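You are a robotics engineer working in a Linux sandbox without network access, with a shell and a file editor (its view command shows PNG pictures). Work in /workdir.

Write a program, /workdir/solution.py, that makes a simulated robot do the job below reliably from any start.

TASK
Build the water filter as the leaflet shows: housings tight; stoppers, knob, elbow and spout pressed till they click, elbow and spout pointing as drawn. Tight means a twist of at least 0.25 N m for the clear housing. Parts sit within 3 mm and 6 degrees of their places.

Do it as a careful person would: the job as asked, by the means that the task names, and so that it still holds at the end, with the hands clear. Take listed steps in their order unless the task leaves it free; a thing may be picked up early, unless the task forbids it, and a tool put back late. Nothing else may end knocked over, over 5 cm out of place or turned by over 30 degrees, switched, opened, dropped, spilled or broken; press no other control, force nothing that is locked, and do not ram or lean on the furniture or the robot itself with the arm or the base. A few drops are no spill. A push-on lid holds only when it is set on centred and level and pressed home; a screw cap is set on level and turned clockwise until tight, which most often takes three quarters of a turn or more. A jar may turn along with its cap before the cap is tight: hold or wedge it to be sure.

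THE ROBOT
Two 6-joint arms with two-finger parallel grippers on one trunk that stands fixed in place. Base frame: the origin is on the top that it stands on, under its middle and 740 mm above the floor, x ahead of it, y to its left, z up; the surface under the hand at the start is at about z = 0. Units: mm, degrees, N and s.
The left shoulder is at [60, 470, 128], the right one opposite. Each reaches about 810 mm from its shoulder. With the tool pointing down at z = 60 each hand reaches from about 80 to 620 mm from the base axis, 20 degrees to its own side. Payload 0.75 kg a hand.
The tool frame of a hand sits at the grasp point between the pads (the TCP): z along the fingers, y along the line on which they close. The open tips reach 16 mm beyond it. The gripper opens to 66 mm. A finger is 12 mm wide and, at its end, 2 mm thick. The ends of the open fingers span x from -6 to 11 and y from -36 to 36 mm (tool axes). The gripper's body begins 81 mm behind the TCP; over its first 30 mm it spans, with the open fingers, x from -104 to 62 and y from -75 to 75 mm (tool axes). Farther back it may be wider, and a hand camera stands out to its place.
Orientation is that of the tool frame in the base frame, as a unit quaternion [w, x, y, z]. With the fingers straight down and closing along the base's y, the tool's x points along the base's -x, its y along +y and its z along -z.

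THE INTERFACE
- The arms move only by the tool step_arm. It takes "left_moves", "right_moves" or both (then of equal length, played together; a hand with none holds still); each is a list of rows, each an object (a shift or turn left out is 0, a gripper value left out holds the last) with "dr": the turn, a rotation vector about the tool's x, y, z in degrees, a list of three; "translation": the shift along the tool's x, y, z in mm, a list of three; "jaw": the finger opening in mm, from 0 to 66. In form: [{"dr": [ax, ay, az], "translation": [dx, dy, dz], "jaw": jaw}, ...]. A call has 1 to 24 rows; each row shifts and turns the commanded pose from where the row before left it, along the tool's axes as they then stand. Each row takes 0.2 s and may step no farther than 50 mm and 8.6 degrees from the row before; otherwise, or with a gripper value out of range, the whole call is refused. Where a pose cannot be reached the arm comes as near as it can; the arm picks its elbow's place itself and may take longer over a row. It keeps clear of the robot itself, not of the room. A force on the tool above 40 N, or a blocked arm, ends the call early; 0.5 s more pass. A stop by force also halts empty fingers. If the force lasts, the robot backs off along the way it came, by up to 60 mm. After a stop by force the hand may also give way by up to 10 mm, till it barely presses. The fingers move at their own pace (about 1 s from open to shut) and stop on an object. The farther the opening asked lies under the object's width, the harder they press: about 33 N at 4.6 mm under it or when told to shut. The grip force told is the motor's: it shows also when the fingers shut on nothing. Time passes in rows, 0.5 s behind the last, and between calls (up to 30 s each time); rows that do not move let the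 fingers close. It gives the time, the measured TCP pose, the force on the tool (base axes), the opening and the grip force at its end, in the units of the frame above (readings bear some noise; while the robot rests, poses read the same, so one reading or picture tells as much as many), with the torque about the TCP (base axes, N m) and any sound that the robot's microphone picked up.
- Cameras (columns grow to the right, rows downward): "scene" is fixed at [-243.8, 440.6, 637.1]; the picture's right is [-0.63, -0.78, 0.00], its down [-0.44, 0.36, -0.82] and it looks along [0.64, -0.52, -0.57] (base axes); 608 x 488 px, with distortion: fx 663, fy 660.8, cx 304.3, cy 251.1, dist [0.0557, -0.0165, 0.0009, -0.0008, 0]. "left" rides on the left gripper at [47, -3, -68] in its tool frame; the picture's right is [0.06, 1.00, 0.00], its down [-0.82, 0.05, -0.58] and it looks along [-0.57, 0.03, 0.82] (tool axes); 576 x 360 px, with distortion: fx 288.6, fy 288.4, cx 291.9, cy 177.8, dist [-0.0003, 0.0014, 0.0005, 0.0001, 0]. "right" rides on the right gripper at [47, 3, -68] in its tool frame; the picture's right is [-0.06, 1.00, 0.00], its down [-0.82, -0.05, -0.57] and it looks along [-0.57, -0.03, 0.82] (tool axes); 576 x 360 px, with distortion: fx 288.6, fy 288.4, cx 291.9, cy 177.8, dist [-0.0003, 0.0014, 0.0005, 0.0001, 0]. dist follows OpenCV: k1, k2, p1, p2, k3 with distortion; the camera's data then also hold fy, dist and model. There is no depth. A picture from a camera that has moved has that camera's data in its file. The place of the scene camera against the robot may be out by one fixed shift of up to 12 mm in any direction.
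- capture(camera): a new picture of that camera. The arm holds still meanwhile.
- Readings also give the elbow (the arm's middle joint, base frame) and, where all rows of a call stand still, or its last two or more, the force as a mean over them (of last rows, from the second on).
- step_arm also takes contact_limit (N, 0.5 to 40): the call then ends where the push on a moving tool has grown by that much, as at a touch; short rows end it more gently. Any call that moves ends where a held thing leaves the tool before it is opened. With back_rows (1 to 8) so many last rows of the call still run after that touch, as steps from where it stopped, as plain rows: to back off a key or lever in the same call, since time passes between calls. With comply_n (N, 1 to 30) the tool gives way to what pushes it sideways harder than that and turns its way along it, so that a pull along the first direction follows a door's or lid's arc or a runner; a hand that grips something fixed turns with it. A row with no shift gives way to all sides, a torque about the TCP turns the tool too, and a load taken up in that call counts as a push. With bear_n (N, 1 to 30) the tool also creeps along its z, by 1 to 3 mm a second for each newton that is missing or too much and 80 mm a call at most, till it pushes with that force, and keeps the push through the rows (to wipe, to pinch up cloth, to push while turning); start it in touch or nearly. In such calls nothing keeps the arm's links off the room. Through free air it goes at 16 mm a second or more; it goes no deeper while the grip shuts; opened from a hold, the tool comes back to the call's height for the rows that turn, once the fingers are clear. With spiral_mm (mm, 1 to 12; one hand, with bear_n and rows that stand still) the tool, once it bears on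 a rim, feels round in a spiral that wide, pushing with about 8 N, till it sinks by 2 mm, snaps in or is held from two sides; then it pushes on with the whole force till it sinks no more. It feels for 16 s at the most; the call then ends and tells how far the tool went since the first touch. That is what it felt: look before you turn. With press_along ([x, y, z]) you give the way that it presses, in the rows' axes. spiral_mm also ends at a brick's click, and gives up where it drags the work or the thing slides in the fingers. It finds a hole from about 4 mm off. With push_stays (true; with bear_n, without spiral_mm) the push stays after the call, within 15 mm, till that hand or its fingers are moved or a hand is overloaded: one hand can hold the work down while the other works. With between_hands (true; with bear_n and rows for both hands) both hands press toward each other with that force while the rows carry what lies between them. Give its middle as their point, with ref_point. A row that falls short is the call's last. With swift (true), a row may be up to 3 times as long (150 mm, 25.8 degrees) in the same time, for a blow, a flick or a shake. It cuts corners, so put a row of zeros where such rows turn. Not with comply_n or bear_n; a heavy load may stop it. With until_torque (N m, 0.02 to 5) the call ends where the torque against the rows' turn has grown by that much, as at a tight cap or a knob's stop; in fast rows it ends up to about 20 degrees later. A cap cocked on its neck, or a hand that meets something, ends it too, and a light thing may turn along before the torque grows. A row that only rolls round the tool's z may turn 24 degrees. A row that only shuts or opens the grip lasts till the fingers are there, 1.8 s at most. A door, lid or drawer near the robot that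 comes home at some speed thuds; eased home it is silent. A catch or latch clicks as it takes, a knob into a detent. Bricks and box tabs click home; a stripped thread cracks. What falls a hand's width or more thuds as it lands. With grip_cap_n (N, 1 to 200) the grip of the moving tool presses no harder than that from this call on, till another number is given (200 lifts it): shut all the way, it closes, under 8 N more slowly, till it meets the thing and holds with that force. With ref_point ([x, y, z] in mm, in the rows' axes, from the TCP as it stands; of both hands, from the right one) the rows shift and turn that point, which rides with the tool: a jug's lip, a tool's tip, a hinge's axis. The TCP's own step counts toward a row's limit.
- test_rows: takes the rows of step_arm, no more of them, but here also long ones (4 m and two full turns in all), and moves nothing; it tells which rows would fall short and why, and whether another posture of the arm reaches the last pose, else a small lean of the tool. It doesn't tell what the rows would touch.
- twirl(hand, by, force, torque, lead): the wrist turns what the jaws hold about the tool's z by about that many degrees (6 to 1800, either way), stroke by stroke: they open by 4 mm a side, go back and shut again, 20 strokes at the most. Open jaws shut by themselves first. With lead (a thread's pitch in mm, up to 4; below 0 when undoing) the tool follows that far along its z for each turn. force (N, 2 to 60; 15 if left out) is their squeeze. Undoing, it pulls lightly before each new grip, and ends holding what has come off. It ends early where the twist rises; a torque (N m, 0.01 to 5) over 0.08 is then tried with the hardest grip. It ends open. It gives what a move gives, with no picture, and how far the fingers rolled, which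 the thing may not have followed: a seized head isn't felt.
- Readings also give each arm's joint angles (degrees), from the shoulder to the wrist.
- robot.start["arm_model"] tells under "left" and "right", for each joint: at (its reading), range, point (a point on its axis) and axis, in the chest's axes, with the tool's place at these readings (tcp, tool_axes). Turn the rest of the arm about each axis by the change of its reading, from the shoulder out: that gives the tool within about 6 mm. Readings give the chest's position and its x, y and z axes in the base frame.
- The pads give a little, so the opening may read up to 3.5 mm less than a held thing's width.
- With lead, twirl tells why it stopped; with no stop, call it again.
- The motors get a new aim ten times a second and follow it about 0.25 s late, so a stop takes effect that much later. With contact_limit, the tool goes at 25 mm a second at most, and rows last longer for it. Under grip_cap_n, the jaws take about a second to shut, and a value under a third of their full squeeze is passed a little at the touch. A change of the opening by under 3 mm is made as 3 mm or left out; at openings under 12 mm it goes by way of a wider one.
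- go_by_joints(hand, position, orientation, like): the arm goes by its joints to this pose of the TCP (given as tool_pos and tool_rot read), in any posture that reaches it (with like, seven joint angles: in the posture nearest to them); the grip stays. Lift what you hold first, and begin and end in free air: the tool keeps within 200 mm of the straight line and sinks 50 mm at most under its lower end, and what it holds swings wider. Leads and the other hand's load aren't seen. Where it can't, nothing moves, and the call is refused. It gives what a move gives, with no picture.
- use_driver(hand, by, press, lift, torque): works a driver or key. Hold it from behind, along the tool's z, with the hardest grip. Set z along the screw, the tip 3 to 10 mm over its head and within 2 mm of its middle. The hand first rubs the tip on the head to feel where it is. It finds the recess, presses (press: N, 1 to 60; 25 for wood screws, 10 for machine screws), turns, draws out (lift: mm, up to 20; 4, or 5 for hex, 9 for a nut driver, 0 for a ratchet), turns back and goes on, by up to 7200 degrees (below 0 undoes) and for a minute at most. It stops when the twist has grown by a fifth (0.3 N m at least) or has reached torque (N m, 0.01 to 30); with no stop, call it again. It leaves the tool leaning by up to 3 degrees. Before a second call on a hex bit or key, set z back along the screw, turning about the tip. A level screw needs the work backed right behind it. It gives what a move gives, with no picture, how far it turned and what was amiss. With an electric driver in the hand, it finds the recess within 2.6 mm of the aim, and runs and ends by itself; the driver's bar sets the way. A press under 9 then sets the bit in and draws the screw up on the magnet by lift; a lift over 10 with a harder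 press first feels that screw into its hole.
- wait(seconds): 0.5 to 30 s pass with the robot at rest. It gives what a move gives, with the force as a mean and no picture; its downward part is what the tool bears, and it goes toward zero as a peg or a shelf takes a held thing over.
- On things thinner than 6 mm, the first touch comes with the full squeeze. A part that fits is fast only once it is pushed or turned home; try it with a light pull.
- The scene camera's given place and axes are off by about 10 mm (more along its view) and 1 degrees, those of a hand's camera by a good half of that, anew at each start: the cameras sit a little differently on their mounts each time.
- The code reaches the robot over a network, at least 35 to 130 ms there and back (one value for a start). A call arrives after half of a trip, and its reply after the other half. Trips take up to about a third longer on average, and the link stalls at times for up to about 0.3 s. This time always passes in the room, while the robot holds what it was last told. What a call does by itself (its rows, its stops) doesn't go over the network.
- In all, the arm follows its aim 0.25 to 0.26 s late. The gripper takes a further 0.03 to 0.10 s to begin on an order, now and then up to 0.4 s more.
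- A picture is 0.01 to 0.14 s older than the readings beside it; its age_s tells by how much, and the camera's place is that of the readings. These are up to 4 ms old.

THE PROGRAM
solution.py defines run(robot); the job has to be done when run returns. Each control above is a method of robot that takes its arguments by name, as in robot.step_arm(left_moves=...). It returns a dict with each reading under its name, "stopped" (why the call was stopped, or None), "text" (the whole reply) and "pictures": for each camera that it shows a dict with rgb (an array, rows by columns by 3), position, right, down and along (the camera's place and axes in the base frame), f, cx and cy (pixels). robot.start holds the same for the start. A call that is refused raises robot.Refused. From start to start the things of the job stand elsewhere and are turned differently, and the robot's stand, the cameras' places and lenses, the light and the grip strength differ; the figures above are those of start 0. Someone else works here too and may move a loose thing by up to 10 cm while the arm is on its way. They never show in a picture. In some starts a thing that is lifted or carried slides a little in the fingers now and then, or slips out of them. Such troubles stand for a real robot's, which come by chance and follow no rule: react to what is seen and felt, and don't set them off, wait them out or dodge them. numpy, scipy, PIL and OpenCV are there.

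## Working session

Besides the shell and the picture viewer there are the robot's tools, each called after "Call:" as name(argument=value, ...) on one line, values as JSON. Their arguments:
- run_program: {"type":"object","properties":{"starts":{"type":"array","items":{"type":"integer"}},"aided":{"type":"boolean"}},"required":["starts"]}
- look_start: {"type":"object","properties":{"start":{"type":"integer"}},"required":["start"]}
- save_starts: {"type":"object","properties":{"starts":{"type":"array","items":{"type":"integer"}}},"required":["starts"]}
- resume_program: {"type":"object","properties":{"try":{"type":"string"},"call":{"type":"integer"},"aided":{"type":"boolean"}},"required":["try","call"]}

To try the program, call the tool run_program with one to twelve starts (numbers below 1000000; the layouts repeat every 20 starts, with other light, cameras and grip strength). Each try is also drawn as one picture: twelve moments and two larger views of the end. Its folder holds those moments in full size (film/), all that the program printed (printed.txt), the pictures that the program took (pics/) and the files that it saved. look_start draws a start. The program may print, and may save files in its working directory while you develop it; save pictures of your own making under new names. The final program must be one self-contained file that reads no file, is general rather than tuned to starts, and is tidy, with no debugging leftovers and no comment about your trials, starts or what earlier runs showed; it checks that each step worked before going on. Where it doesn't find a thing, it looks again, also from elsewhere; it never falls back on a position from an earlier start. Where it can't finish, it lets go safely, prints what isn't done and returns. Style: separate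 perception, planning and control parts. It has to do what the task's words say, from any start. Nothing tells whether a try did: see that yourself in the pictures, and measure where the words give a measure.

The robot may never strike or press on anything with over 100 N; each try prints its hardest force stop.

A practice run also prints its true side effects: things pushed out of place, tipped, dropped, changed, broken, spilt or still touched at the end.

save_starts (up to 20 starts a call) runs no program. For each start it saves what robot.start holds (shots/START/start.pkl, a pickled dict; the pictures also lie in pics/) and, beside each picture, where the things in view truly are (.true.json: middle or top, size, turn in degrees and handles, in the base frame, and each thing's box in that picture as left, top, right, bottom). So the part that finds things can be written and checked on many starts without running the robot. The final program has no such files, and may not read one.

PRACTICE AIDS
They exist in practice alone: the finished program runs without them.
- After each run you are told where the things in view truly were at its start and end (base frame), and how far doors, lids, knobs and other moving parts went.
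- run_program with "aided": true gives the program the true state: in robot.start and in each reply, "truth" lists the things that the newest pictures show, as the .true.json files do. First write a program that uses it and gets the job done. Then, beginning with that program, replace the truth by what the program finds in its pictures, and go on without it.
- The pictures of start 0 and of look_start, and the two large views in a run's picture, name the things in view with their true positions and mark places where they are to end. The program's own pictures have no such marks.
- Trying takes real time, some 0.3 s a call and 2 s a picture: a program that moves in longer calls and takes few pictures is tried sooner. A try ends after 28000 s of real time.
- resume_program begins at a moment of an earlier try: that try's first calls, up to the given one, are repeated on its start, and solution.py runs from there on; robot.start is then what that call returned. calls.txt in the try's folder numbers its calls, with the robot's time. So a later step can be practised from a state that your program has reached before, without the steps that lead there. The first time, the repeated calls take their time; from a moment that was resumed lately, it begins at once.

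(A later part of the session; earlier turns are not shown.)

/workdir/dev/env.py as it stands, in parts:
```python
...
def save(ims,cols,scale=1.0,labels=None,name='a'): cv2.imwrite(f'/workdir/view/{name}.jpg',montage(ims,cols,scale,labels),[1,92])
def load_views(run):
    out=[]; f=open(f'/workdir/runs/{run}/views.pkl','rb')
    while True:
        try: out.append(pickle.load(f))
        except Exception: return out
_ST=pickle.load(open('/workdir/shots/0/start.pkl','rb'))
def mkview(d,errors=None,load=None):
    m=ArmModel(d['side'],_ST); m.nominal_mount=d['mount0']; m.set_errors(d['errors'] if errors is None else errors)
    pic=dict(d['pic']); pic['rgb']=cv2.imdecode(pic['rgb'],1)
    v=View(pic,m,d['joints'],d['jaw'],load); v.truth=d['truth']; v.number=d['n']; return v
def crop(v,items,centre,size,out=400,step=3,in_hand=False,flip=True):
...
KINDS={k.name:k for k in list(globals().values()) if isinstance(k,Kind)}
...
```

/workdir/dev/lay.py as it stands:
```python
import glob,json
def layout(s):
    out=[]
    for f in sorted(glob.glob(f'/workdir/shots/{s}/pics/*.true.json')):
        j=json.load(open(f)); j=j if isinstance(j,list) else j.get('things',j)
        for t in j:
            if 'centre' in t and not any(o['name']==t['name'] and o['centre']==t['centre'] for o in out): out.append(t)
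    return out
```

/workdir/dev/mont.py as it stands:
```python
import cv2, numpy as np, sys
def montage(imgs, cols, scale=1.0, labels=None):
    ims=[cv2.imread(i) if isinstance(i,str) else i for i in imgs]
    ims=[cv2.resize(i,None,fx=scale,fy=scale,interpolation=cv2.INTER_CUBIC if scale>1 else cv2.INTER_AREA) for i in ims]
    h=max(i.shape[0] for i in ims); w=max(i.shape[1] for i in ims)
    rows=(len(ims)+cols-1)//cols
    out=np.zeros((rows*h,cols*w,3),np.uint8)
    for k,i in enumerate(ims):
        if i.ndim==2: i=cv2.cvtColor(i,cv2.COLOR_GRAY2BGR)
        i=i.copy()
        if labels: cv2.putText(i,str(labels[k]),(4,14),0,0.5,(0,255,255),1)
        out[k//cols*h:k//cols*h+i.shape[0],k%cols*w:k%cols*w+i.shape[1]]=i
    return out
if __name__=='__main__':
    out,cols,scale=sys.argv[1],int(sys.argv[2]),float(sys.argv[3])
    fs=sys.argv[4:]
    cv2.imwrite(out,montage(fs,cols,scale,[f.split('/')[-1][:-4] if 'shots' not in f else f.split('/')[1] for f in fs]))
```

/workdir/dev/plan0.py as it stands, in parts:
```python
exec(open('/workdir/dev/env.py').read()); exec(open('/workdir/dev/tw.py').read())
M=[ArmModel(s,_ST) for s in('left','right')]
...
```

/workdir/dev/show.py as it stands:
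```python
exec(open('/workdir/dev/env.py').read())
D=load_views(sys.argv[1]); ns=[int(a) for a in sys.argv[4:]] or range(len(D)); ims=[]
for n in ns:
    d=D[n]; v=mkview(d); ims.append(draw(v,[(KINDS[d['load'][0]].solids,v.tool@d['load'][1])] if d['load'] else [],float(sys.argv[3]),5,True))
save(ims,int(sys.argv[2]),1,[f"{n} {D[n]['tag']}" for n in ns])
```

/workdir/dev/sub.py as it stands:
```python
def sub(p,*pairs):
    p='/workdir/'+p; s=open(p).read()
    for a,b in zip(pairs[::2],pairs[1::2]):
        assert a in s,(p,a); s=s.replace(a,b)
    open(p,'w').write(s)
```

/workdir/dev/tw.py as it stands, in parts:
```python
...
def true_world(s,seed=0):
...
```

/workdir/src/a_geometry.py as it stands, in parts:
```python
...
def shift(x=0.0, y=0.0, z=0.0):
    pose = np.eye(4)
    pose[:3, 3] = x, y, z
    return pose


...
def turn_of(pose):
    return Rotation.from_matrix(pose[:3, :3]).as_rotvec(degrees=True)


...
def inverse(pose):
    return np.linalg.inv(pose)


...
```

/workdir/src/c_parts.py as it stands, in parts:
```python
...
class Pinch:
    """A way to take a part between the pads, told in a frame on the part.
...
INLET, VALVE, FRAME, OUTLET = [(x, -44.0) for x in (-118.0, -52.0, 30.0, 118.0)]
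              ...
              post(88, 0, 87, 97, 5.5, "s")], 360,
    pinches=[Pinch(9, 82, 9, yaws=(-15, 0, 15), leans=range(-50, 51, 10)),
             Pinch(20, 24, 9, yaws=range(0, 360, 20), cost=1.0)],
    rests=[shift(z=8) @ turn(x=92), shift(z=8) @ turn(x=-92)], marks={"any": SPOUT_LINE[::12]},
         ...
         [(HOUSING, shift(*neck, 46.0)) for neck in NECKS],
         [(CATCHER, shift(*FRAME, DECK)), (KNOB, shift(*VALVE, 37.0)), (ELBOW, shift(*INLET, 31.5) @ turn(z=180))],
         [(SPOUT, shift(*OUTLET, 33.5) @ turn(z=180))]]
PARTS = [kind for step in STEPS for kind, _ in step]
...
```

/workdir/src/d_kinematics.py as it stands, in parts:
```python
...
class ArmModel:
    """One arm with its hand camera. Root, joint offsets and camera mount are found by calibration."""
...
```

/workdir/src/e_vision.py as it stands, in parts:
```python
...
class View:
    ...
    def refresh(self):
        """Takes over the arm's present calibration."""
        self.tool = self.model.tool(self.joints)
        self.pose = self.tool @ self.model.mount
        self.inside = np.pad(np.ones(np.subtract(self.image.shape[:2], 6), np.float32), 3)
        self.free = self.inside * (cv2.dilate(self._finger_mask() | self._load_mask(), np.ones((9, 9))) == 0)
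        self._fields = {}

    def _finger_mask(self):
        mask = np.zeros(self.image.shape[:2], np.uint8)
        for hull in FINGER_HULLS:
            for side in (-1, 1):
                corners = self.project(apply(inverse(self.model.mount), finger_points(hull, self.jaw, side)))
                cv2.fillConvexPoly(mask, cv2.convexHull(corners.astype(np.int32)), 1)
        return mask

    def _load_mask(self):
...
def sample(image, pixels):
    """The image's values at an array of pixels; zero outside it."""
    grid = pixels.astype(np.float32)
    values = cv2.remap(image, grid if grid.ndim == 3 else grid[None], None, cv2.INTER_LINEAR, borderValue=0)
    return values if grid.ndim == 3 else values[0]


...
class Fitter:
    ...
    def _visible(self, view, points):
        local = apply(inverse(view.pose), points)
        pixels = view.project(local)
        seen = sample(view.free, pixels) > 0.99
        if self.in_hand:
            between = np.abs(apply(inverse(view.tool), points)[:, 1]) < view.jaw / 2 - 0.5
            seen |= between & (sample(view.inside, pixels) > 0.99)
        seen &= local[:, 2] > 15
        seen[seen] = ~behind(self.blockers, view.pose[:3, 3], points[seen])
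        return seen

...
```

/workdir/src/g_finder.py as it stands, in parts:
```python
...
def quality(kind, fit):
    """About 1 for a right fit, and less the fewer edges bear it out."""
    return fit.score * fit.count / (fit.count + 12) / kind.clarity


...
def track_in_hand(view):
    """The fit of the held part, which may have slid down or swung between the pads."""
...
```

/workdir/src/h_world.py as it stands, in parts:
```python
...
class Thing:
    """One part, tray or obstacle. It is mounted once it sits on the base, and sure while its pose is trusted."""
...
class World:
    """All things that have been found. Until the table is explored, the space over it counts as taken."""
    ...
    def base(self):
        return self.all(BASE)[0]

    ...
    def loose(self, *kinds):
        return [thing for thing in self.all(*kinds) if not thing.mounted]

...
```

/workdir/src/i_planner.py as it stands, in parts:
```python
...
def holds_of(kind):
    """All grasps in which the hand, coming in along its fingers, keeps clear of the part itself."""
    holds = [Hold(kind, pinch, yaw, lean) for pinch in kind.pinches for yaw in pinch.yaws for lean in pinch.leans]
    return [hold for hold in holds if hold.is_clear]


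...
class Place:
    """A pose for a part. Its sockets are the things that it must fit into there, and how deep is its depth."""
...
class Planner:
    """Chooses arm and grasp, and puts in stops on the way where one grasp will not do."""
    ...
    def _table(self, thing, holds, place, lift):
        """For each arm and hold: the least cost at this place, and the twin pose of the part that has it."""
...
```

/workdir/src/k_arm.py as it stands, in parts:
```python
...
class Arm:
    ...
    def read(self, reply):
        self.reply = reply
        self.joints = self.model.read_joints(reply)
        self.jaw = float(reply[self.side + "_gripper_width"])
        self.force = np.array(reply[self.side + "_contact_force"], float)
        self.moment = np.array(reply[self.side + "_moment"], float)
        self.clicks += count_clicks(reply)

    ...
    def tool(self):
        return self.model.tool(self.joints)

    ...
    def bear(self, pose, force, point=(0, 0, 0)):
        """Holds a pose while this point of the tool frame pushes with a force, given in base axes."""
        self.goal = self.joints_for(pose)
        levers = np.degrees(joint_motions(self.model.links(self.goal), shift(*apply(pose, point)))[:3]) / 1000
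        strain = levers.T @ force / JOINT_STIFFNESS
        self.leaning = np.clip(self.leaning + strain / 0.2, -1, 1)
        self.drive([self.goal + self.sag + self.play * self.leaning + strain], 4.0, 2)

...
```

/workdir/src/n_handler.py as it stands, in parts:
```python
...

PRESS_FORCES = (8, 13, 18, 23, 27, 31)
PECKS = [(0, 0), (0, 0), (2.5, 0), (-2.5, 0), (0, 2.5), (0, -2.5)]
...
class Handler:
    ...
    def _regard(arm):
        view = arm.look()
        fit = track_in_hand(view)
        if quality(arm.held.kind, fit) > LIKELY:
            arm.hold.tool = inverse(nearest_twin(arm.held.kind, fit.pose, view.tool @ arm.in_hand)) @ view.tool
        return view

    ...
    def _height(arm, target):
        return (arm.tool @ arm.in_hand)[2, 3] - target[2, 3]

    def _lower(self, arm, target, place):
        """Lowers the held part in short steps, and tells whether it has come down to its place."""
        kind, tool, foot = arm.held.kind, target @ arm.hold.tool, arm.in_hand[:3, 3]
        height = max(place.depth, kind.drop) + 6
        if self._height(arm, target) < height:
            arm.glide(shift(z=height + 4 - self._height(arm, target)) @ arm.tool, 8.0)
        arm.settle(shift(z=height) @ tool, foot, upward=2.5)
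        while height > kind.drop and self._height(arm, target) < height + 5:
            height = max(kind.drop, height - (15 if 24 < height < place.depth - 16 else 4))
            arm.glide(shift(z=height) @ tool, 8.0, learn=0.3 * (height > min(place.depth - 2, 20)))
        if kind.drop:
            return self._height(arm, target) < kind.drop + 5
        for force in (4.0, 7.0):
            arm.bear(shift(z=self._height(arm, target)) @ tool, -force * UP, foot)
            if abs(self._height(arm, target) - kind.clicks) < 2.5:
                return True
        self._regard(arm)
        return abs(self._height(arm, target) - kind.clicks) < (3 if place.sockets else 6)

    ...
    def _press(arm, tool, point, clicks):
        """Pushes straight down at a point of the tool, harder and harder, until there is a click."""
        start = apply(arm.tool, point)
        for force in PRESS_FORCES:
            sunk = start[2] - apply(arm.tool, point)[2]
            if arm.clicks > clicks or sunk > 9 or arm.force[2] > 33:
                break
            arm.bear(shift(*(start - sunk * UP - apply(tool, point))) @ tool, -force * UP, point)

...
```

```bash
cd /workdir && sed -n '15,200p' runs/029_start1/log.txt | cut -c1-170; echo; sed -n '15,130p' runs/029_start0/log.txt | cut -c1-170; wc -l runs/029_start0/log.txt
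```

```text
[49] MOVE drip catcher [ 265.4 -471.8   13.9] y-170 t0 right w46 lean-10 cost9.3 -> [266.9 -58.7  35.3] d0.0,8.0 126s
[52]   track v20 q0.34 n187 [-7.  -6.8  2.1] [  1.7   0.6 -11. ]
[52] FAILURE Lost('the drip catcher is not where it was') ['take', '_grip']
[59]   find v23 r200.0 drip catcher ['0.95  [ 267.3 -535.5   14.1] y-170 t0', '0.78  [ 281.7 -545.6   11.2] y-80 t4']
[65]   find v26 r30 drip catcher ['0.97  [ 267.6 -535.1   14.1] y-170 t0']
[65] EXAMINE True drip catcher [ 267.6 -535.1   14.1] y-170 t0 TRUE [ 259. -535.   14.] y-170.0 t0
[65] MOVE drip catcher [ 267.6 -535.1   14.1] y-170 t0 right w46 lean-10 cost9.2 -> [266.9 -58.7  35.3] d0.0,8.0 187s
[70]   track v27 q1.14 n194 [-0.3 -0.5  0.1] [ 0.1 -0.1  0.6]
[74]   grip jaw 44.8 33.0 off [ 1.1  0.1 -0. ] TRUE [ 259. -534.   14.] y-170.0 t0
[81]   inhand v28 q1.28 n93 [ 1.3 -0.6 -5.3] [ 0.1 -0.1  0.4]
[81]   socket 0.62 n208 [-0.4 -0.3  0. ] [-0.  -0.   0.1]
[88]   lower ok [-1.3  0.1  0.1] f [-0.3 -1.   2.6]
[92]   track v29 q1.11 n166 [-0.2 -0.9  1.6] [-0.3  0.   0. ]
[92]   put drip catcher [266.8 -58.5  43.7] y-26 t0 sure TRUE [261. -59.  42.] y153.0 t0
[92] MOVE knob [ 301.5 -376.5   12.7] y180 t0 right w29.5 lean-10 cost6.9 -> [339.9 -95.4  37. ] d0.0,12.0 231s
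[97]   track v30 q1.11 n109 [-0.3  0.1  2.6] [0.6 1.4 0. ]
[102]   grip jaw 29.0 33.1 off [1.1 0.  0.4] TRUE [ 294. -377.   13.] y-105.0 t0
[106]   inhand v31 q0.94 n103 [-0.1 -0.5 -1.4] [-0.4  0.3  0. ]
[106]   socket 0.74 n223 [0.6 0.2 0.3] [-0.  -0.   0.1]
[117]   lower ok [-0.9  0.2  2.8] f [0.  0.8 5.6]
[118]   bear 8.0 [339.6 -95.1  39.8] f [-3.1 -4.3  7.5]
[119]   bear 13.0 [339.5 -95.1  39.7] f [ 4.7  5.7 17.4]
[120]   bear 18.0 [339.6 -95.1  39.6] f [ 1.   1.  19.9]
[121]   bear 23.0 [339.6 -95.   39.6] f [ 2.1  2.1 21.9]
[122] << heard: snap
[122]   bear 27.0 [339.4 -95.5  38.6] f [ 1.2  0.3 23.8]
[126]   track v32 q1.08 n109 [-0.9 -0.1  1.1] [ 0.3 -0.1  0. ]
[126]   put knob [339.5 -95.3  47.2] y-86 t0 sure TRUE [335. -96.  46.] y-176.0 t0
[136]   find v35 r30 elbow ['1.02  [ 386.4 -330.9   14.5] y-56 t87']
[136] EXAMINE True elbow [ 386.4 -330.9   14.5] y-56 t87 TRUE [ 379. -332.   14.] y-55.0 t90
[136] MOVE elbow [ 386.4 -330.9   14.5] y-56 t87 right w35 lean80 cost31.9 -> [ 138.  -194.1    9. ] d0.0,0.0 286s
[143]   track v36 q0.92 n204 [-0.2  0.1  0.6] [-0.  -0.2  0. ]
[147]   grip jaw 33.8 32.8 off [0.2 0.2 0.2] TRUE [ 378. -331.   14.] y-55.0 t90
[152]   inhand v37 q0.73 n199 [ 0.3  0.5 -4.9] [1.6 0.2 0.6]
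[158]   lower ok [-1.3 -0.  -0.6] f [0.5 1.2 3.5]
[162]   track v38 q0.88 n190 [-0.3  0.3  0. ] [-0.1 -0.1 -0.3]
[162]   put elbow [ 119.8 -184.6    9. ] y-90 t90 sure TRUE [ 113. -184.    8.] y-90.0 t90
[162] MOVE elbow [ 119.8 -184.6    9. ] y-90 t90 right w35 lean50 cost21.1 -> [ 347.8 -377.7    3.3] d0.0,16.0 361s
[165]   track v39 q0.82 n179 [-0.6  0.4  0.2] [-0.1  0.1 -0.2]
[169]   grip jaw 33.8 33.1 off [-0.2  0.1  0.8] TRUE [ 113. -184.    8.] y-91.0 t90
[175]   inhand v40 q0.91 n175 [ 0.4 -0.2 -0. ] [ 0.1 -0.3  2.2]
[175]   socket 0.39 n62 [ 0.7 -0.3  0.3] [-0.  0. -0.]
[187]   lower ok [0.3 0.9 2.7] f [ 2.5  6.5 10.4]
[191]   track v41 q0.79 n183 [0.3 0.3 1.3] [-0.  -0.   1.6]
[191]   put elbow [ 339.7 -380.7   22.6] y22 t0 sure TRUE [ 333. -380.   24.] y21.0 t0
[191] MOVE elbow [ 339.7 -380.7   22.6] y22 t0 right w18 lean30 cost9.8 -> [ 399.7 -124.4   31.5] d12.0,16.0 408s
[196]   track v42 q1.02 n204 [0.2 0.9 0.3] [-0.2  0.  -0.4]
[204]   grip jaw 16.5 33.4 off [-0.1 -0.1  0.3] TRUE [ 332. -380.   24.] y22.0 t0
[209]   inhand v43 q0.97 n220 [ 0.1 -0.   0.1] [0.3 0.5 0.9]
[209]   socket 0.67 n315 [-1.4  0.1  0.9] [-0.   0.1 -0. ]
[220]   lower ok [ 0.2 -0.2  2.2] f [-4.7 -1.6  4.4]
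[221]   bear 8.0 [ 398.  -124.5   34.5] f [ 1.6  2.7 11.1]
[222]   bear 13.0 [ 398.2 -124.5   34.4] f [ 0.7  0.7 16.2]
[223]   bear 18.0 [ 398.6 -124.3   34.2] f [ 4.6  2.6 23.3]
[224] << heard: snap
[224]   bear 23.0 [ 398.4 -124.2   33.4] f [-6.8 -3.6 23.5]
[228]   track v44 q1.06 n216 [-0.4  0.2  0.4] [-0.1  0.  -0.1]
[228]   put elbow [ 406.  -128.    50.8] y154 t0 sure TRUE [ 401. -129.   52.] y153.0 t0
[228] MOVE spout [ 364.6 -491.    79.1] y-90 t3 right w9 lean0 cost6.2 -> [186.6 -19.8  33.5] d16.0,20.0 452s
[232]   track v45 q1.17 n278 [-1.  -0.2  0.2] [0.1 0.3 0.1]
[236]   grip jaw 8.2 32.7 off [ 0.4 -0.5  1.4] 
[242]   inhand v46 q1.23 n59 [-0.6 -0.2 -0.1] [-0.2  0.3 -1.5]
[242]   socket 0.88 n87 [ 1.2 -0.2 -0.2] [ 0.  0. -0.]
[257]   bear 7.0 [187.  -18.9  36.9] f [1.2 0.2 8. ]
[258]   inhand v47 q1.09 n67 [ 0.1 -0.2 -0. ] [-0.2 -0.1 -0.7]
[258]   lower ok [-0.7  0.8  3.6] f [1.2 0.2 8. ]
[259]   bear 8.0 [187.2 -19.4  36.9] f [2.  3.2 8.9]
[260]   bear 13.0 [187.1 -19.5  36.8] f [-0.5 -1.6 12. ]
[261] << heard: snap
[261]   bear 18.0 [187.1 -19.9  35.7] f [-0.8 -2.4 13.8]
[265]   track v48 q0.98 n246 [-0.4 -0.5 -0.1] [-0.1 -0.   2.7]
[265]   put spout [225.9 -37.2 107.2] y156 t0 sure 
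[267] END 507s cpu 131s views 49

[50] MOVE drip catcher [ 352.3 -494.7   14. ] y-111 t0 right w46 lean-40 cost18.1 -> [ 120. -125.    0.] d0.0,0.0 128s
[54]   track v20 q1.23 n248 [ 0.4 -1.1  0.2] [ 0.3 -0.2  0. ]
[58]   grip jaw 44.9 33.0 off [0.6 0.1 0.5] TRUE [ 354. -493.   14.] y-111.0 t0
[65]   inhand v21 q1.19 n89 [  0.7   1.5 -13.2] [ 0.3  0.1 -0.1]
[73]   lower ok [ 0.4  0.9 -1.8] f [0.8 2.6 3. ]
[77]   track v22 q1.08 n218 [-0.  -2.8 -3.9] [0.2 0.6 5.6]
[77]   put drip catcher [ 120.  -125.    10.1] y-120 t0 UNSURE TRUE [ 121. -127.   10.] y66.0 t0
[85]   find v25 r30 drip catcher ['1.05  [ 120.3 -126.5    7.1] y-114 t1']
[85] EXAMINE True drip catcher [ 120.3 -126.5    7.1] y-114 t1 TRUE [ 121. -127.   10.] y66.0 t0
[85] MOVE drip catcher [ 120.3 -126.5    7.1] y-114 t1 right w46 lean-10 cost8.7 -> [396.6 -91.9  35.1] d4.0,8.0 206s
[91]   track v26 q1.27 n155 [-0.1 -0.4 -0. ] [-0.3 -0.1  0.2]
[97]   grip jaw 44.8 33.1 off [ 0.3 -0.   1.1] TRUE [ 120. -127.   10.] y66.0 t0
[102]   inhand v27 q1.24 n108 [-0.  -0.2 -0.3] [-0.2  0.1 -0.3]
[102]   socket 0.58 n218 [-0.1 -0.3 -0.9] [ 0.  -0.2  0.4]
[109]   lower ok [-1.   0.5  0.6] f [ -9.9 -10.8   1.6]
[113]   track v28 q1.27 n150 [-1.2 -1.   1.8] [ 0.  -0.1 -0.3]
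[113]   put drip catcher [396.5 -92.7  43.9] y-70 t0 sure TRUE [396. -90.  42.] y110.0 t0
[113] MOVE knob [ 311.6 -376.1   12.7] y180 t0 right w29.5 lean-10 cost6.7 -> [ 424.3 -169.3   37. ] d0.0,12.0 242s
[118]   track v29 q1.09 n113 [ 0.4 -0.6  0.9] [ 0.2 -0.4 -0. ]
[122]   grip jaw 28.9 32.9 off [0.4 0.  0.7] TRUE [ 313. -375.   13.] y-90.0 t0
[127]   inhand v30 q0.87 n132 [-0.   0.1 -0.4] [ 0.4 -0.4  0. ]
[127]   socket 0.72 n232 [-0.7 -0.8  0.1] [ 0.  -0.  -0.3]
[139]   lower ok [-0.   0.2  2.2] f [4.1 4.4 7. ]
[140]   bear 8.0 [ 423.6 -170.    39.2] f [1.5 0.9 8. ]
[141]   bear 13.0 [ 423.4 -170.    39. ] f [ 1.2  1.1 14. ]
[142] << heard: snap
[142]   bear 18.0 [ 423.4 -169.9   37.8] f [-0.2 -0.9 16.7]
[146]   track v31 q1.10 n118 [-0.4  0.2  1.3] [ 0.2 -0.3 -0. ]
[146]   put knob [ 423.2 -170.    47.2] y-130 t0 sure TRUE [ 424. -168.   46.] y-70.0 t0
[154]   find v34 r30 elbow ['1.02  [ 383.1 -364.1   13. ] y177 t90']
[154] EXAMINE True elbow [ 383.1 -364.1   13. ] y177 t90 TRUE [ 384. -361.   12.] y178.0 t90
[154] MOVE elbow [ 383.1 -364.1   13. ] y177 t90 right w35 lean-80 cost30.2 -> [ 228.  -149.1    9. ] d4.0,0.0 287s
[158]   track v35 q1.06 n201 [0.1 0.2 0.5] [0.2 0.3 1. ]
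[163]   grip jaw 33.8 33.2 off [-0.1  0.1  1. ] TRUE [ 383. -361.   12.] y179.0 t90
[170]   inhand v36 q0.93 n193 [-0.1  0.1 -0.2] [ 0.1  0.7 -0.1]
[175]   lower ok [-0.5 -1.5 -1.3] f [-0.6 -0.3  2.5]
[179]   track v37 q1.12 n201 [ 0.1 -1.8 -2.6] [-2.8  3.1 -0.2]
[179]   put elbow [ 210. -140.    9.] y-90 t90 UNSURE TRUE [ 210. -142.    8.] y-90.0 t90
[188]   find v40 r30 elbow ['0.81  [ 210.4 -141.6    6.5] y-90 t91']
[188] EXAMINE True elbow [ 210.4 -141.6    6.5] y-90 t91 TRUE [ 210. -142.    8.] y-90.0 t90
[188] MOVE elbow [ 210.4 -141.6    6.5] y-90 t91 right w35 lean50 cost22.7 -> [ 391.2 -382.5    3. ] d0.0,16.0 350s
[194]   track v41 q0.91 n192 [-0.8 -0.4 -0.4] [ 0.  -0.  -0.8]
[201]   grip jaw 33.7 33.1 off [ 0.6 -0.2 -0.2] TRUE [ 211. -141.    8.] y-91.0 t90
[207]   inhand v42 q0.81 n185 [ 0.2 -0.5 -0.5] [-0.1  0.   0.5]
[207]   socket 0.45 n187 [1.3 0.2 0.9] [-0.1 -0.   0.2]
[219]   lower ok [0.5 0.4 1.2] f [1.2 2.5 4.8]
[223]   track v43 q0.83 n194 [0.1 0.9 1. ] [ 0.1 -0.1  0.8]
[223]   put elbow [ 388.1 -389.4   22.9] y61 t0 sure TRUE [ 390. -387.   24.] y59.0 t0
[223] MOVE elbow [ 388.1 -389.4   22.9] y61 t0 right w18 lean-10 cost11.3 -> [ 445.7 -232.3   31.5] d12.0,16.0 405s
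[228]   track v44 q1.39 n164 [-0.1 -0.2  0.5] [ 0.  -0.  -1.3]
[233]   grip jaw 16.6 33.3 off [1.  0.1 0.1] TRUE [ 389. -387.   24.] y59.0 t2
[237]   inhand v45 q1.20 n118 [0.7 0.4 0.2] [ 0.6 -0.5 -1.1]
[237]   socket 0.86 n154 [-0.3  0.  -0.3] [ 0.  -0.1 -0.2]
[247]   lower ok [0.7 0.3 3.1] f [ 6.6  3.2 11. ]
[248]   bear 8.0 [ 446.1 -232.1   34.3] f [ 2.9  2.3 13.4]
[249]   bear 13.0 [ 446.1 -232.2   34.1] f [-0.4 -0.8 15.7]
[250]   bear 18.0 [ 446.  -232.3   34. ] f [ 1.7  1.  19.9]
[251] << heard: snap
[251]   bear 23.0 [ 445.9 -232.1   33. ] f [ 2.8  1.5 22.7]
[255]   track v46 q1.12 n170 [ 0.2 -0.4  1.2] [ 0.2 -0.1  0.9]
[255]   put elbow [ 448.7 -241.3   50.4] y110 t0 sure TRUE [ 450. -238.   52.] y110.0 t0
[255] MOVE spout [ 407.6 -495.9   78.1] y-90 t4 right w9 lean-10 cost7.0 -> [367.3  -9.6  33.5] d16.0,20.0 441s
[260]   track v47 q1.41 n210 [ 0.  -0.1  0. ] [ 0.1  0.1 -0.5]
[264]   grip jaw 8.3 33.1 off [-0.2  0.3  0.9] 
[269]   inhand v48 q1.11 n47 [0.2 3.  0.2] [ 1.3 -0.2 -3.9]
[269]   socket 0.76 n163 [-0.7 -0.  -0.1] [ 0. -0.  0.]
[281]   lower ok [0.3 0.5 2.2] f [-3.9 -5.4  3.8]
[282]   bear 8.0 [367.2  -9.7  35.4] f [ 2.8  4.4 10.3]
[283]   bear 13.0 [367.  -11.7  35.3] f [-4.5 -4.6  9.3]
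[284]   bear 18.0 [367.4 -12.2  35. ] f [ 5.6  7.3 21.1]
[285]   bear 23.0 [367.5 -14.5  33.6] f [ 3.4  3.  21. ]
[286]   bear 27.0 [366.9 -15.8  28.4] f [ 5.6  6.  22.5]
[287]   bear 31.0 [366.8 -18.2  18.2] f [ 6.   6.9 22. ]
[291]   track v49 q1.29 n285 [ 0.6 -1.8  0.3] [-0.  -0.3 -2.5]
[291]   put spout [380.6 -49.3 107.3] y109 t0 UNSURE 
[299]   find v52 r30 spout ['0.92  [380.7 -51.7 104.2] y109 t3']
[299] EXAMINE True spout [380.7 -51.7 104.2] y109 t3 
[299] FAILURE Failure('the spout does not click') ['_make_fast']
[306]   find v55 r30 spout ['0.94  [380.3 -51.8 104.1] y109 t3']
[306] EXAMINE True spout [380.3 -51.8 104.1] y109 t3 
[306] MOVE spout [380.3 -51.8 104.1] y109 t3 left w9 lean20 cost6.7 -> [366.6  -9.6  33.5] d20.0,20.0 520s
[310]   track v56 q1.04 n286 [ 3.1 -1.   0.4] [ 0.4 -0.9  0.2]
[317]   grip jaw 8.3 33.1 off [ 1.1 -0.1  1.3] 
[321]   inhand v57 q0.58 n27 [-0.3  0.9  1.5] [0.5 0.2 0. ]
[321]   socket 0.87 n106 [ 0.4  0.5 -0.3] [ 0.  -0.   0.2]
[330]   lower ok [-1.4  2.4  0.6] f [-4.5  6.8  0.9]
[331]   bear 8.0 [365.9  -6.3  33.4] f [  7.8 -11.3  12.8]
[332]   bear 13.0 [365.6  -5.8  33.2] f [  9.4 -11.7  16.7]
[333]   bear 18.0 [365.4  -5.6  33.2] f [ 2.9 -4.1 14.8]
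[334]   bear 23.0 [364.2  -1.6  27.6] f [ 3.2 -3.9 16.3]
[335]   bear 27.0 [362.5   2.4  19.6] f [ 5.  -7.2 20.2]
[339]   track v58 q1.12 n351 [ 1.2 -2.5  0.7] [ 0.2 -0.3  0.8]
[339]   put spout [381.1 -48.7 107.2] y110 t0 UNSURE 
[346]   find v61 r30 spout ['0.96  [381.1 -51.9 108.2] y109 t4']
[346] EXAMINE True spout [381.1 -51.9 108.2] y109 t4 
[346] MOVE spout [381.1 -51.9 108.2] y109 t4 left w9 lean20 cost6.7 -> [367.   -9.1  33.5] d16.0,20.0 578s
[349]   track v62 q1.10 n323 [ 0.3 -0.3 -0.5] [-0.5  0.4 -0.6]
[355]   grip jaw 8.3 33.3 off [ 1.4 -0.   1.5] 
[359]   inhand v63 q0.75 n26 [ 1.1  0.2 -0.8] [ 0.1 -0.7  0. ]
[359]   socket 0.84 n108 [-0.2  0.4 -0.1] [-0.  -0.   0.1]
[373]   lower ok [0.3 0.  2.2] f [ 1.4 -2.5  7.1]
[374]   bear 8.0 [367.   -7.5  35.4] f [-2.5  5.4  6.4]
[375]   bear 13.0 [366.6  -6.5  35. ] f [-1.7  3.7 11.3]
[376]   bear 18.0 [365.3  -3.5  34.5] f [-3.6  5.5 15.1]
[377]   bear 23.0 [365.3  -2.5  32.5] f [ 3.7 -3.5 21.8]
[378]   bear 27.0 [363.9   0.6  23. ] f [ 0.5 -0.3 17. ]
[382]   track v64 q1.07 n364 [ 1.  -2.2  0.3] [-0.4  0.1  1.7]
[382]   put spout [380.9 -48.3 107.3] y110 t0 UNSURE 
[389]   find v67 r30 spout ['0.97  [382.3 -50.8 108. ] y111 t1']
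[389] EXAMINE True spout [382.3 -50.8 108. ] y111 t1 
[389] FAILURE Failure('the spout does not click') ['_make_fast']
[397]   find v70 r30 spout ['0.85  [382.5 -50.6 108.5] y112 t2']
[397] EXAMINE True spout [382.5 -50.6 108.5] y112 t2 
[397] MOVE spout [382.5 -50.6 108.5] y112 t2 left w9 lean20 cost6.7 -> [366.8  -8.7  33.5] d16.0,20.0 661s
[400]   track v71 q1.13 n316 [1.1 0.3 0.1] [-0.2  0.4 -0.8]
[405]   grip jaw 8.3 33.3 off [ 0.2 -0.   1.6] 
252 runs/029_start0/log.txt
```

```bash
cd /workdir && sed -n '131,260p' runs/029_start0/log.txt | grep -v "find v.*\[\]$" | cut -c1-200 | head -70
```

```text
[409]   inhand v72 q0.47 n27 [ 0.  -0.1  0.2] [ 0.1  0.  -0. ]
[409]   socket 0.86 n98 [ 0.1  0.2 -0. ] [-0.  -0.   0.1]
[419]   lower ok [-0.2 -0.3  2.2] f [ 2.6 -4.   6.1]
[420]   bear 8.0 [366.5  -7.8  35.2] f [ 1.1 -1.  10.3]
[421]   bear 13.0 [366.   -5.8  35. ] f [-1.4  2.4 12. ]
[422]   bear 18.0 [364.9  -4.2  34.7] f [ 1.  -0.9 17.1]
[423]   bear 23.0 [364.3  -1.6  31.7] f [ 1.3 -1.4 19.9]
[424]   bear 27.0 [363.3   0.8  24.1] f [ 5.6 -7.2 22.6]
[428]   track v73 q1.11 n361 [ 1.  -2.6  0.5] [-0.3  0.3  2. ]
[428]   put spout [381.1 -48.1 107.4] y110 t0 UNSURE 
[435]   find v76 r30 spout ['0.90  [382.5 -50.4 108.2] y111 t1']
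[435] EXAMINE True spout [382.5 -50.4 108.2] y111 t1 
[435] FAILURE Failure('the spout does not click') ['_make_fast']
[443]   find v79 r30 spout ['0.99  [382.8 -50.6 109. ] y112 t2']
[443] EXAMINE True spout [382.8 -50.6 109. ] y112 t2 
[443] MOVE spout [382.8 -50.6 109. ] y112 t2 left w9 lean20 cost6.7 -> [366.9  -8.5  33.5] d16.0,20.0 738s
[446]   track v80 q1.15 n325 [0.9 0.4 0. ] [-0.1  0.3 -0.4]
[452]   grip jaw 8.3 32.9 off [0.5 0.  0.3] 
[456]   inhand v81 q0.83 n121 [-1.   3.2 -3.2] [ 4.1  1.3 -7.1]
[456]   socket 0.88 n89 [-0.2  0.1 -0.1] [ 0.  -0.  -0.1]
[464]   bear 7.0 [363.6  -3.4  40.5] f [ 1.9 -2.5  4.3]
[465]   inhand v82 q0.58 n61 [-0.1  0.1  0. ] [-0.   0.1  0.1]
[465]   lower BLOCKED [-3.2  5.   7.1] f [ 1.9 -2.5  4.3]
[467]   inhand v83 q0.89 n61 [-1.7  3.6  5.9] [ 3.   1.9 -5. ]
[467]   socket 0.89 n75 [ 0.3  0.1 -0. ] [-0. -0.  0.]
[473]   bear 7.0 [365.4  -5.9  55.9] f [-0.8  0.4  7.9]
[474]   inhand v84 q1.11 n70 [-14.3  26.4 -13.4] [15.4  6.4  9. ]
[474]   lower BLOCKED [-16.   28.8   9. ] f [-0.8  0.4  7.9]
[476]   inhand v85 q1.03 n37 [ 0. -0.  0.] [ 0.  -0.1  0.3]
[476]   socket 0.81 n55 [-0.3 -0.5  0.1] [-0. -0. -0.]
[491]   bear 7.0 [363.2  -2.3  19.4] f [ 0.9 -1.   3.1]
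[492]   inhand v86 q1.04 n38 [ 0.  0. -0.] [ 0.  -0.  -0.1]
[492]   lower BLOCKED [ -6.1   6.5 -14.2] f [ 0.9 -1.   3.1]
[494]   inhand v87 q1.00 n40 [0. 0. 0.] [ 0. -0.  0.]
[494]   socket 0.95 n168 [0.5 0.1 0. ] [ 0.   0.  -0.2]
[506]   bear 7.0 [360.   -1.5  15.8] f [ 2.1 -0.2  3.7]
[507]   inhand v88 q1.04 n38 [0. 0. 0.] [ 0. -0. -0.]
[507]   lower BLOCKED [ -4.8   7.2 -17.7] f [ 2.1 -0.2  3.7]
[509]   inhand v89 q0.98 n41 [0. 0. 0.] [ 0. -0.  0.]
[509]   socket 0.95 n169 [-0.1 -0.  -0. ] [ 0.  0. -0.]
[520]   bear 7.0 [361.5  -1.   15.9] f [ 0.4 -1.8  5.4]
[521]   inhand v90 q0.95 n46 [-0. -0.  0.] [-0.  0. -0.]
[521]   lower BLOCKED [ -5.8   5.2 -17.5] f [ 0.4 -1.8  5.4]
[523]   inhand v91 q1.15 n34 [-0.1 -0.   0. ] [-0.   0.1  0.2]
[523]   socket 0.95 n172 [ 0.1 -0.2  0.1] [-0.  0.  0.]
[537]   lower ok [-3.4  1.8  0.7] f [ 0.1 -0.3  1.6]
[538]   bear 8.0 [358.8  -1.   22.7] f [ 0.4 -0.2  1.8]
[540] << heard: thud
[542]   track v92 q0.29 n221 [-0.  -0.1  0. ] [-0.   0.1 -0.2]
[542]   put spout [381.3 -48.6 107.5] y109 t0 UNSURE 
[549] EXAMINE False spout [381.3 -48.6 107.5] y109 t0 
[549] FAILURE Lost('the spout is not where it was') ['_sits']
[557]   find v98 r110 ring ['0.79  [315.8 189.7  13.3] y-180 t0']
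[557]   find v98 r200.0 spout ['0.62  [ 284.1 -103.3  118.3] y-71 t2', '0.54  [ 452.2 -191.3  105. ] y-72 t2']
[564] EXAMINE False spout [ 284.1 -103.3  118.3] y-71 t2 
[571] EXAMINE False spout [ 452.2 -191.3  105. ] y-72 t2 
[577]   find v107 r200.0 spout ['0.61  [283.5 -99.4 112.7] y-70 t2', '0.61  [268.5  97.4   9.4] y90 t92']
[584] EXAMINE False spout [283.5 -99.4 112.7] y-70 t2 
[592] EXAMINE False spout [268.5  97.4   9.4] y90 t92 
[614]   find v122 r200.0 spout ['0.91  [255.9 -29.1 107. ] y-71 t2', '0.73  [242.6 -37.   71.6] y-70 t3']
[621] EXAMINE False spout [255.9 -29.1 107. ] y-71 t2 
[628] EXAMINE False spout [242.6 -37.   71.6] y-70 t3 
[635]   find v131 r200.0 spout ['0.51  [576.2  -4.9  74.5] y-55 t8']
[643] EXAMINE False spout [576.2  -4.9  74.5] y-55 t8 
[659]   find v140 r200.0 spout ['0.57  [263.7 110.3  77.1] y-5 t4', '0.56  [284.3 138.6  76.4] y-54 t7']
[665] EXAMINE False spout [263.7 110.3  77.1] y-5 t4 
[672] EXAMINE False spout [284.3 138.6  76.4] y-54 t7 
[679]   find v149 r200.0 spout ['0.52  [ 311.1 -244.8   75.1] y112 t6']
[685] EXAMINE False spout [ 311.1 -244.8   75.1] y112 t6 
[692]   find v155 r200.0 spout ['0.67  [ 530.8 -505.8   80.2] y-90 t6', '0.53  [ 522.  -384.7   74.1] y-91 t2']
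```

View /workdir/runs/029_start0/film.png

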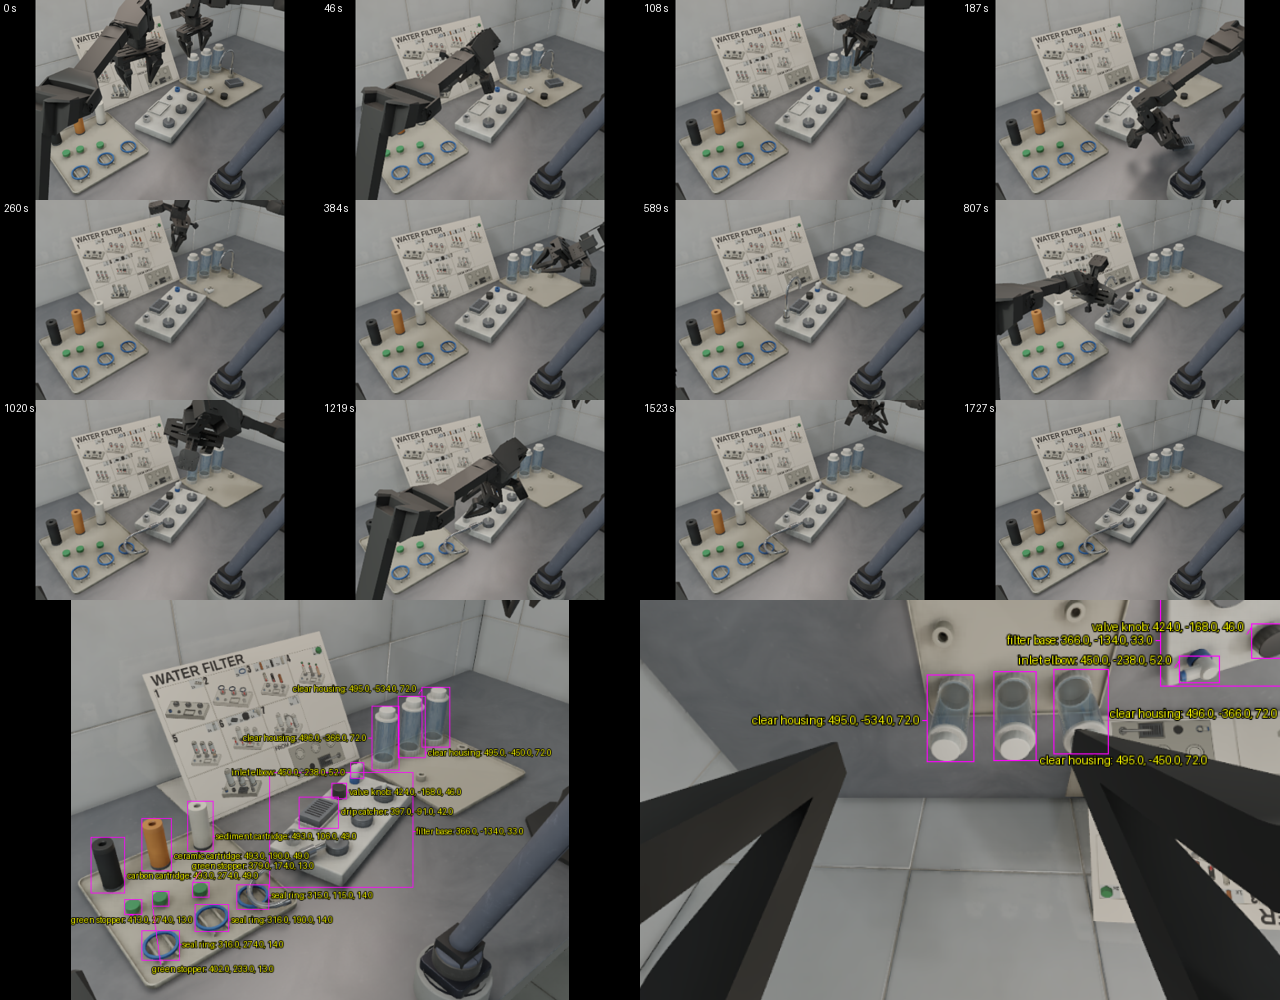

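```bash
cd /workdir && python3 dev/show.py 029_start0 3 0.8 48 57 81 83 84 88
```

```text
(no output)
```

View /workdir/view/a.jpg

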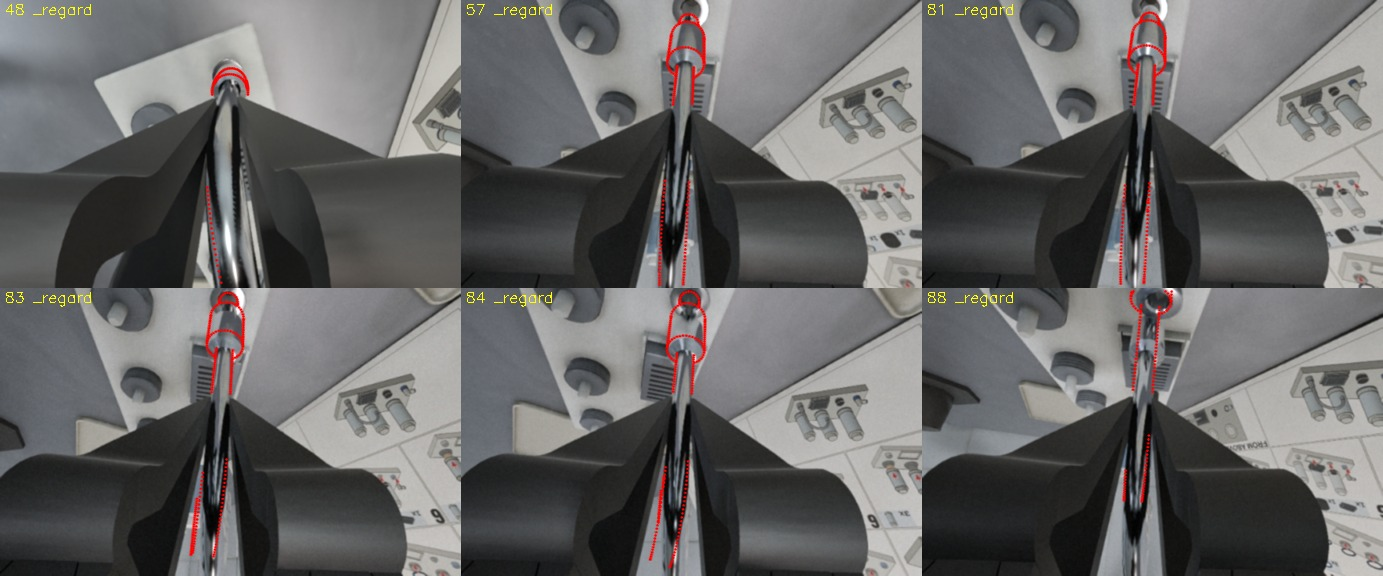

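```bash
cd /workdir && python3 - <<'E'
exec(open('/workdir/dev/sub.py').read())
sub('src/e_vision.py',"""        self.free = self.inside * (cv2.dilate(self._finger_mask() | self._load_mask(), np.ones((9, 9))) == 0)
""","""        self.past_fingers = self.inside * (cv2.dilate(self._finger_mask(), np.ones((9, 9))) == 0)
        self.free = self.past_fingers * (cv2.dilate(self._load_mask(), np.ones((9, 9))) == 0)
""","seen = sample(view.free, pixels) > 0.99","seen = sample(view.past_fingers if self.in_hand else view.free, pixels) > 0.99")
sub('src/c_parts.py',"""    pinches=[Pinch(9, 82, 9, yaws=(-15, 0, 15), leans=range(-50, 51, 10)),
             Pinch(20, 24, 9, yaws=range(0, 360, 20), cost=1.0)],""","""    pinches=[Pinch(9, 46, 9, yaws=range(0, 360, 20), leans=range(-70, 71, 10)),
             Pinch(9, 82, 9, yaws=(-15, 0, 15), leans=range(-50, 51, 10), cost=2.5, presses=False),
             Pinch(20, 24, 9, yaws=range(0, 360, 30), cost=2.5, presses=False)],""",
"shift(*VALVE, 37.0)","shift(*VALVE, 37.6)","shift(*INLET, 31.5)","shift(*INLET, 32.5)","shift(*OUTLET, 33.5)","shift(*OUTLET, 34.3)")
sub('src/n_handler.py',"PRESS_FORCES = (8, 13, 18, 23, 27, 31)","PRESS_FORCES = (12, 17, 22, 26, 30, 33, 36, 38, 38, 38)",
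"""        for force in (4.0, 7.0):
            arm.bear(shift(z=self._height(arm, target)) @ tool, -force * UP, foot)
            if abs(self._height(arm, target) - kind.clicks) < 2.5:
                return True
        self._regard(arm)
""","""        for force in (4.0, 7.0, 7.0):
            height = self._height(arm, target)
            arm.bear(shift(z=height) @ tool, -force * UP, foot)
            if force > 4 and height - self._height(arm, target) < 1.5:
                break
        if abs(self._height(arm, target) - kind.clicks) > 2.5:
            self._regard(arm)
""","sunk > 9 or","sunk > 18 or")
sub('dev/env.py',"def mkview(d,errors=None,load=None):\n","def mkview(d,errors=None,load=None):\n    if d.get('load'): load=(Thing(KINDS[d['load'][0]],np.eye(4)),d['load'][1])\n")
E
cat >> dev/env.py <<'E'
def world_of(d):
    W=World()
    for n,p in d['world']: W.add(KINDS[n],p)
    return W
E
cat > /tmp/t.py <<'E'
exec(open('/workdir/dev/env.py').read())
np.set_printoptions(precision=1)
for run,top in (('028_start1',36),('029_start1',99),('029_start0',85)):
  for d in load_views(run):
    if d['load'] and d['n']<top:
        v=mkview(d); f=track_in_hand(v); p=v.tool@v.load[1]; print(run[:3],d['n'],d['load'][0],f'{quality(v.load[0].kind,f):.2f}',f.count,f.pose[:3,3]-p[:3,3],turn_of(f.pose@inverse(p)))
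E
python3 /tmp/t.py > /tmp/o2 & timeout 500 python3 dev/plan0.py spo 0 1 2 3 4 5 6 7 8 9 10 11 12 13 14 15 16 17 18 19 | cut -d' ' -f1,2,4 | tr '\n' ';'; wait; echo; cat /tmp/o2
```

```text
0 spo:[-4]Rb-10(13) 8s;1 spo:[-4]Ra10 2s;2 spo:[-4]Ra20 1s;3 spo:[-4]Ra20 2s;4 spo:[-4]Ra10 2s;5 spo:[-4]Ra10 1s;6 spo:[-4]Ra20 1s;7 spo:[-4]Ra10 2s;8 spo:[-4]Rb-20(13) 2s;9 spo:[-4]Ra10 2s;10 spo:[-4]Ra-30 2s;11 spo:[-4]Ra40(10) 1s;12 spo:[-4]Ra10 2s;13 spo:[-4]Ra10 2s;14 spo:[-4]Rb0(13) 1s;15 spo:[-4]Ra10 1s;16 spo:[-4]Ra10 2s;17 spo:[-4]Ra10 1s;18 spo:[-4]Ra10 2s;19 spo:[-4]Ra10 2s;
028 1 ring 0.91 456 [ 0.2 -0.4 -0.5] [ 0. -0. -0.]
028 4 white cartridge 0.90 367 [-0.5 -0.4  0.1] [-0.3  0.5  0. ]
028 7 black cartridge 1.01 480 [-0.4  0.4  0.2] [0.5 0.3 0. ]
028 8 black cartridge 0.99 489 [ 0.6 -1.3 -0.1] [-0.9 -0.4 -0. ]
028 9 black cartridge 1.00 494 [ 0.3 -0.5 -0. ] [-0.4 -0.3  0. ]
028 12 orange cartridge 0.88 612 [-0.2  0.3 -1.7] [0.6 0.1 0. ]
028 15 stopper 0.95 71 [2.3 1.4 0.3] [ 5.4 -7.9 -0.5]
028 18 stopper 0.86 54 [ 0.2 -0.5  1. ] [-0.1 -0.   0. ]
028 21 stopper 0.94 75 [-0.2  0.  -0.9] [ 0.3  0.1 -0. ]
028 24 housing 0.95 997 [ -0.5  -1.3 -11.4] [-0.6  0.4  0. ]
028 28 housing 0.99 1010 [-0.7  0.4 -0.3] [-0.1  0.5 -0. ]
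028 32 housing 0.89 1011 [ 0.3 -1.3  0.2] [-0.5  0.  -0. ]
029 28 drip catcher 1.25 300 [ 0.7 -1.4 -4.9] [-1.8 -2.7  1.4]
029 31 knob 0.94 103 [-0.1 -0.5 -1.4] [-0.4  0.3  0. ]
029 37 elbow 0.74 215 [ 0.7  0.5 -1.7] [-0.9 -3.7  1.4]
029 40 elbow 0.94 190 [ 0.4 -0.3 -0.1] [ 0.  -0.3  2.1]
029 43 elbow 0.98 230 [ 0.2  0.  -0.1] [0.3 0.2 0.8]
029 46 spout 1.21 256 [-0.6 -1.  -0.8] [-0.7  0.3 -2.3]
029 47 spout 1.44 283 [ 4.4 -1.8 -2.3] [-1.8 -4.9  1.2]
029 21 drip catcher 0.97 210 [-0.2 -0.1 -0.3] [-0.2  0.3 -0.1]
029 27 drip catcher 1.28 231 [ 0.1 -0.2 -0.3] [-0.4 -0.1 -0.2]
029 30 knob 0.87 132 [-0.   0.1 -0.4] [ 0.4 -0.4  0. ]
029 36 elbow 0.96 205 [-0.1  0.1 -0.2] [ 0.1  0.7 -0.1]
029 42 elbow 0.85 198 [-0.   0.1 -0.3] [ 0.5 -0.1  0.8]
029 45 elbow 1.24 133 [0.6 0.4 0.2] [ 0.6 -0.5 -1.1]
029 48 spout 1.35 240 [-0.4  3.  -0. ] [ 1.1  0.2 -3.4]
029 57 spout 1.07 397 [0.  0.7 1. ] [ 0.6 -0.2  0.3]
029 63 spout 1.06 423 [ 0.5 -0.  -0.8] [-0.  -0.3  1. ]
029 72 spout 1.08 424 [ 0.4 -0.2  0. ] [ 0.4 -0.1  1.5]
029 81 spout 1.12 338 [-1.4  3.5 -2. ] [3.7 1.5 0.1]
029 82 spout 0.96 344 [ 2.6 -4.9  1.8] [-2.5 -0.9  6.9]
029 83 spout 0.86 377 [ 1.8 -3.6  0.5] [-1.4 -0.4  2.3]
029 84 spout 0.84 360 [ 0.1 -1.9 -3.5] [3.  2.8 8.5]
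```

```bash
cd /workdir && cat > /tmp/t.py <<'E'
exec(open('/workdir/dev/env.py').read()); exec(open('/workdir/dev/tw.py').read())
M=[ArmModel(s,_ST) for s in('left','right')]
for s in (0,8,14,11):
  W=true_world(s,0); P=Planner(W,M)
  for kind,seat in [e for st in STEPS[:5] for e in st]:
    t=W.loose(kind)[0]; t.pose=W.base.pose@seat@shift(z=-9*(kind is HOUSING)); t.mounted=True
  t=W.all(SPOUT)[0]; S=Place(W.base.pose@STEPS[5][0][1],[W.base]); hs=[h for h in holds_of(SPOUT) if h.pinch.presses]
  print(s,len(hs),[((c<1e5).reshape(2,-1).sum(1), c.reshape(2,-1).min(1).round(1).clip(0,99)) for pl in (Place(t.pose),S) for c in [P._table(t,hs,pl,0)[0]]])
ims=[]
for run,n in (('029_start1',28),('029_start0',21),('029_start1',37),('028_start1',15)):
    v=mkview(load_views(run)[n]); f=track_in_hand(v); k=v.load[0].kind; p=v.tool@v.load[1]
    ims.append(crop(v,[(k.solids,f.pose),(k.solids,p,(0,255,0))],Thing(k,p).middle,110 if k is CATCHER else 50,380,5,True))
save(ims,4)
E
python3 /tmp/t.py | sed 's/array//g'
```

```text
0 128 [(([ 0, 88]), ([99. ,  0.1])), (([55,  4]), ([0.3, 3.5]))]
8 128 [(([ 0, 87]), ([99. ,  0.1])), (([52,  0]), ([ 0.2, 99. ]))]
14 128 [(([ 0, 87]), ([99. ,  0.1])), (([29,  9]), ([0.7, 1.8]))]
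11 128 [(([ 0, 91]), ([99. ,  0.1])), (([ 9, 18]), ([1.9, 1.1]))]
```

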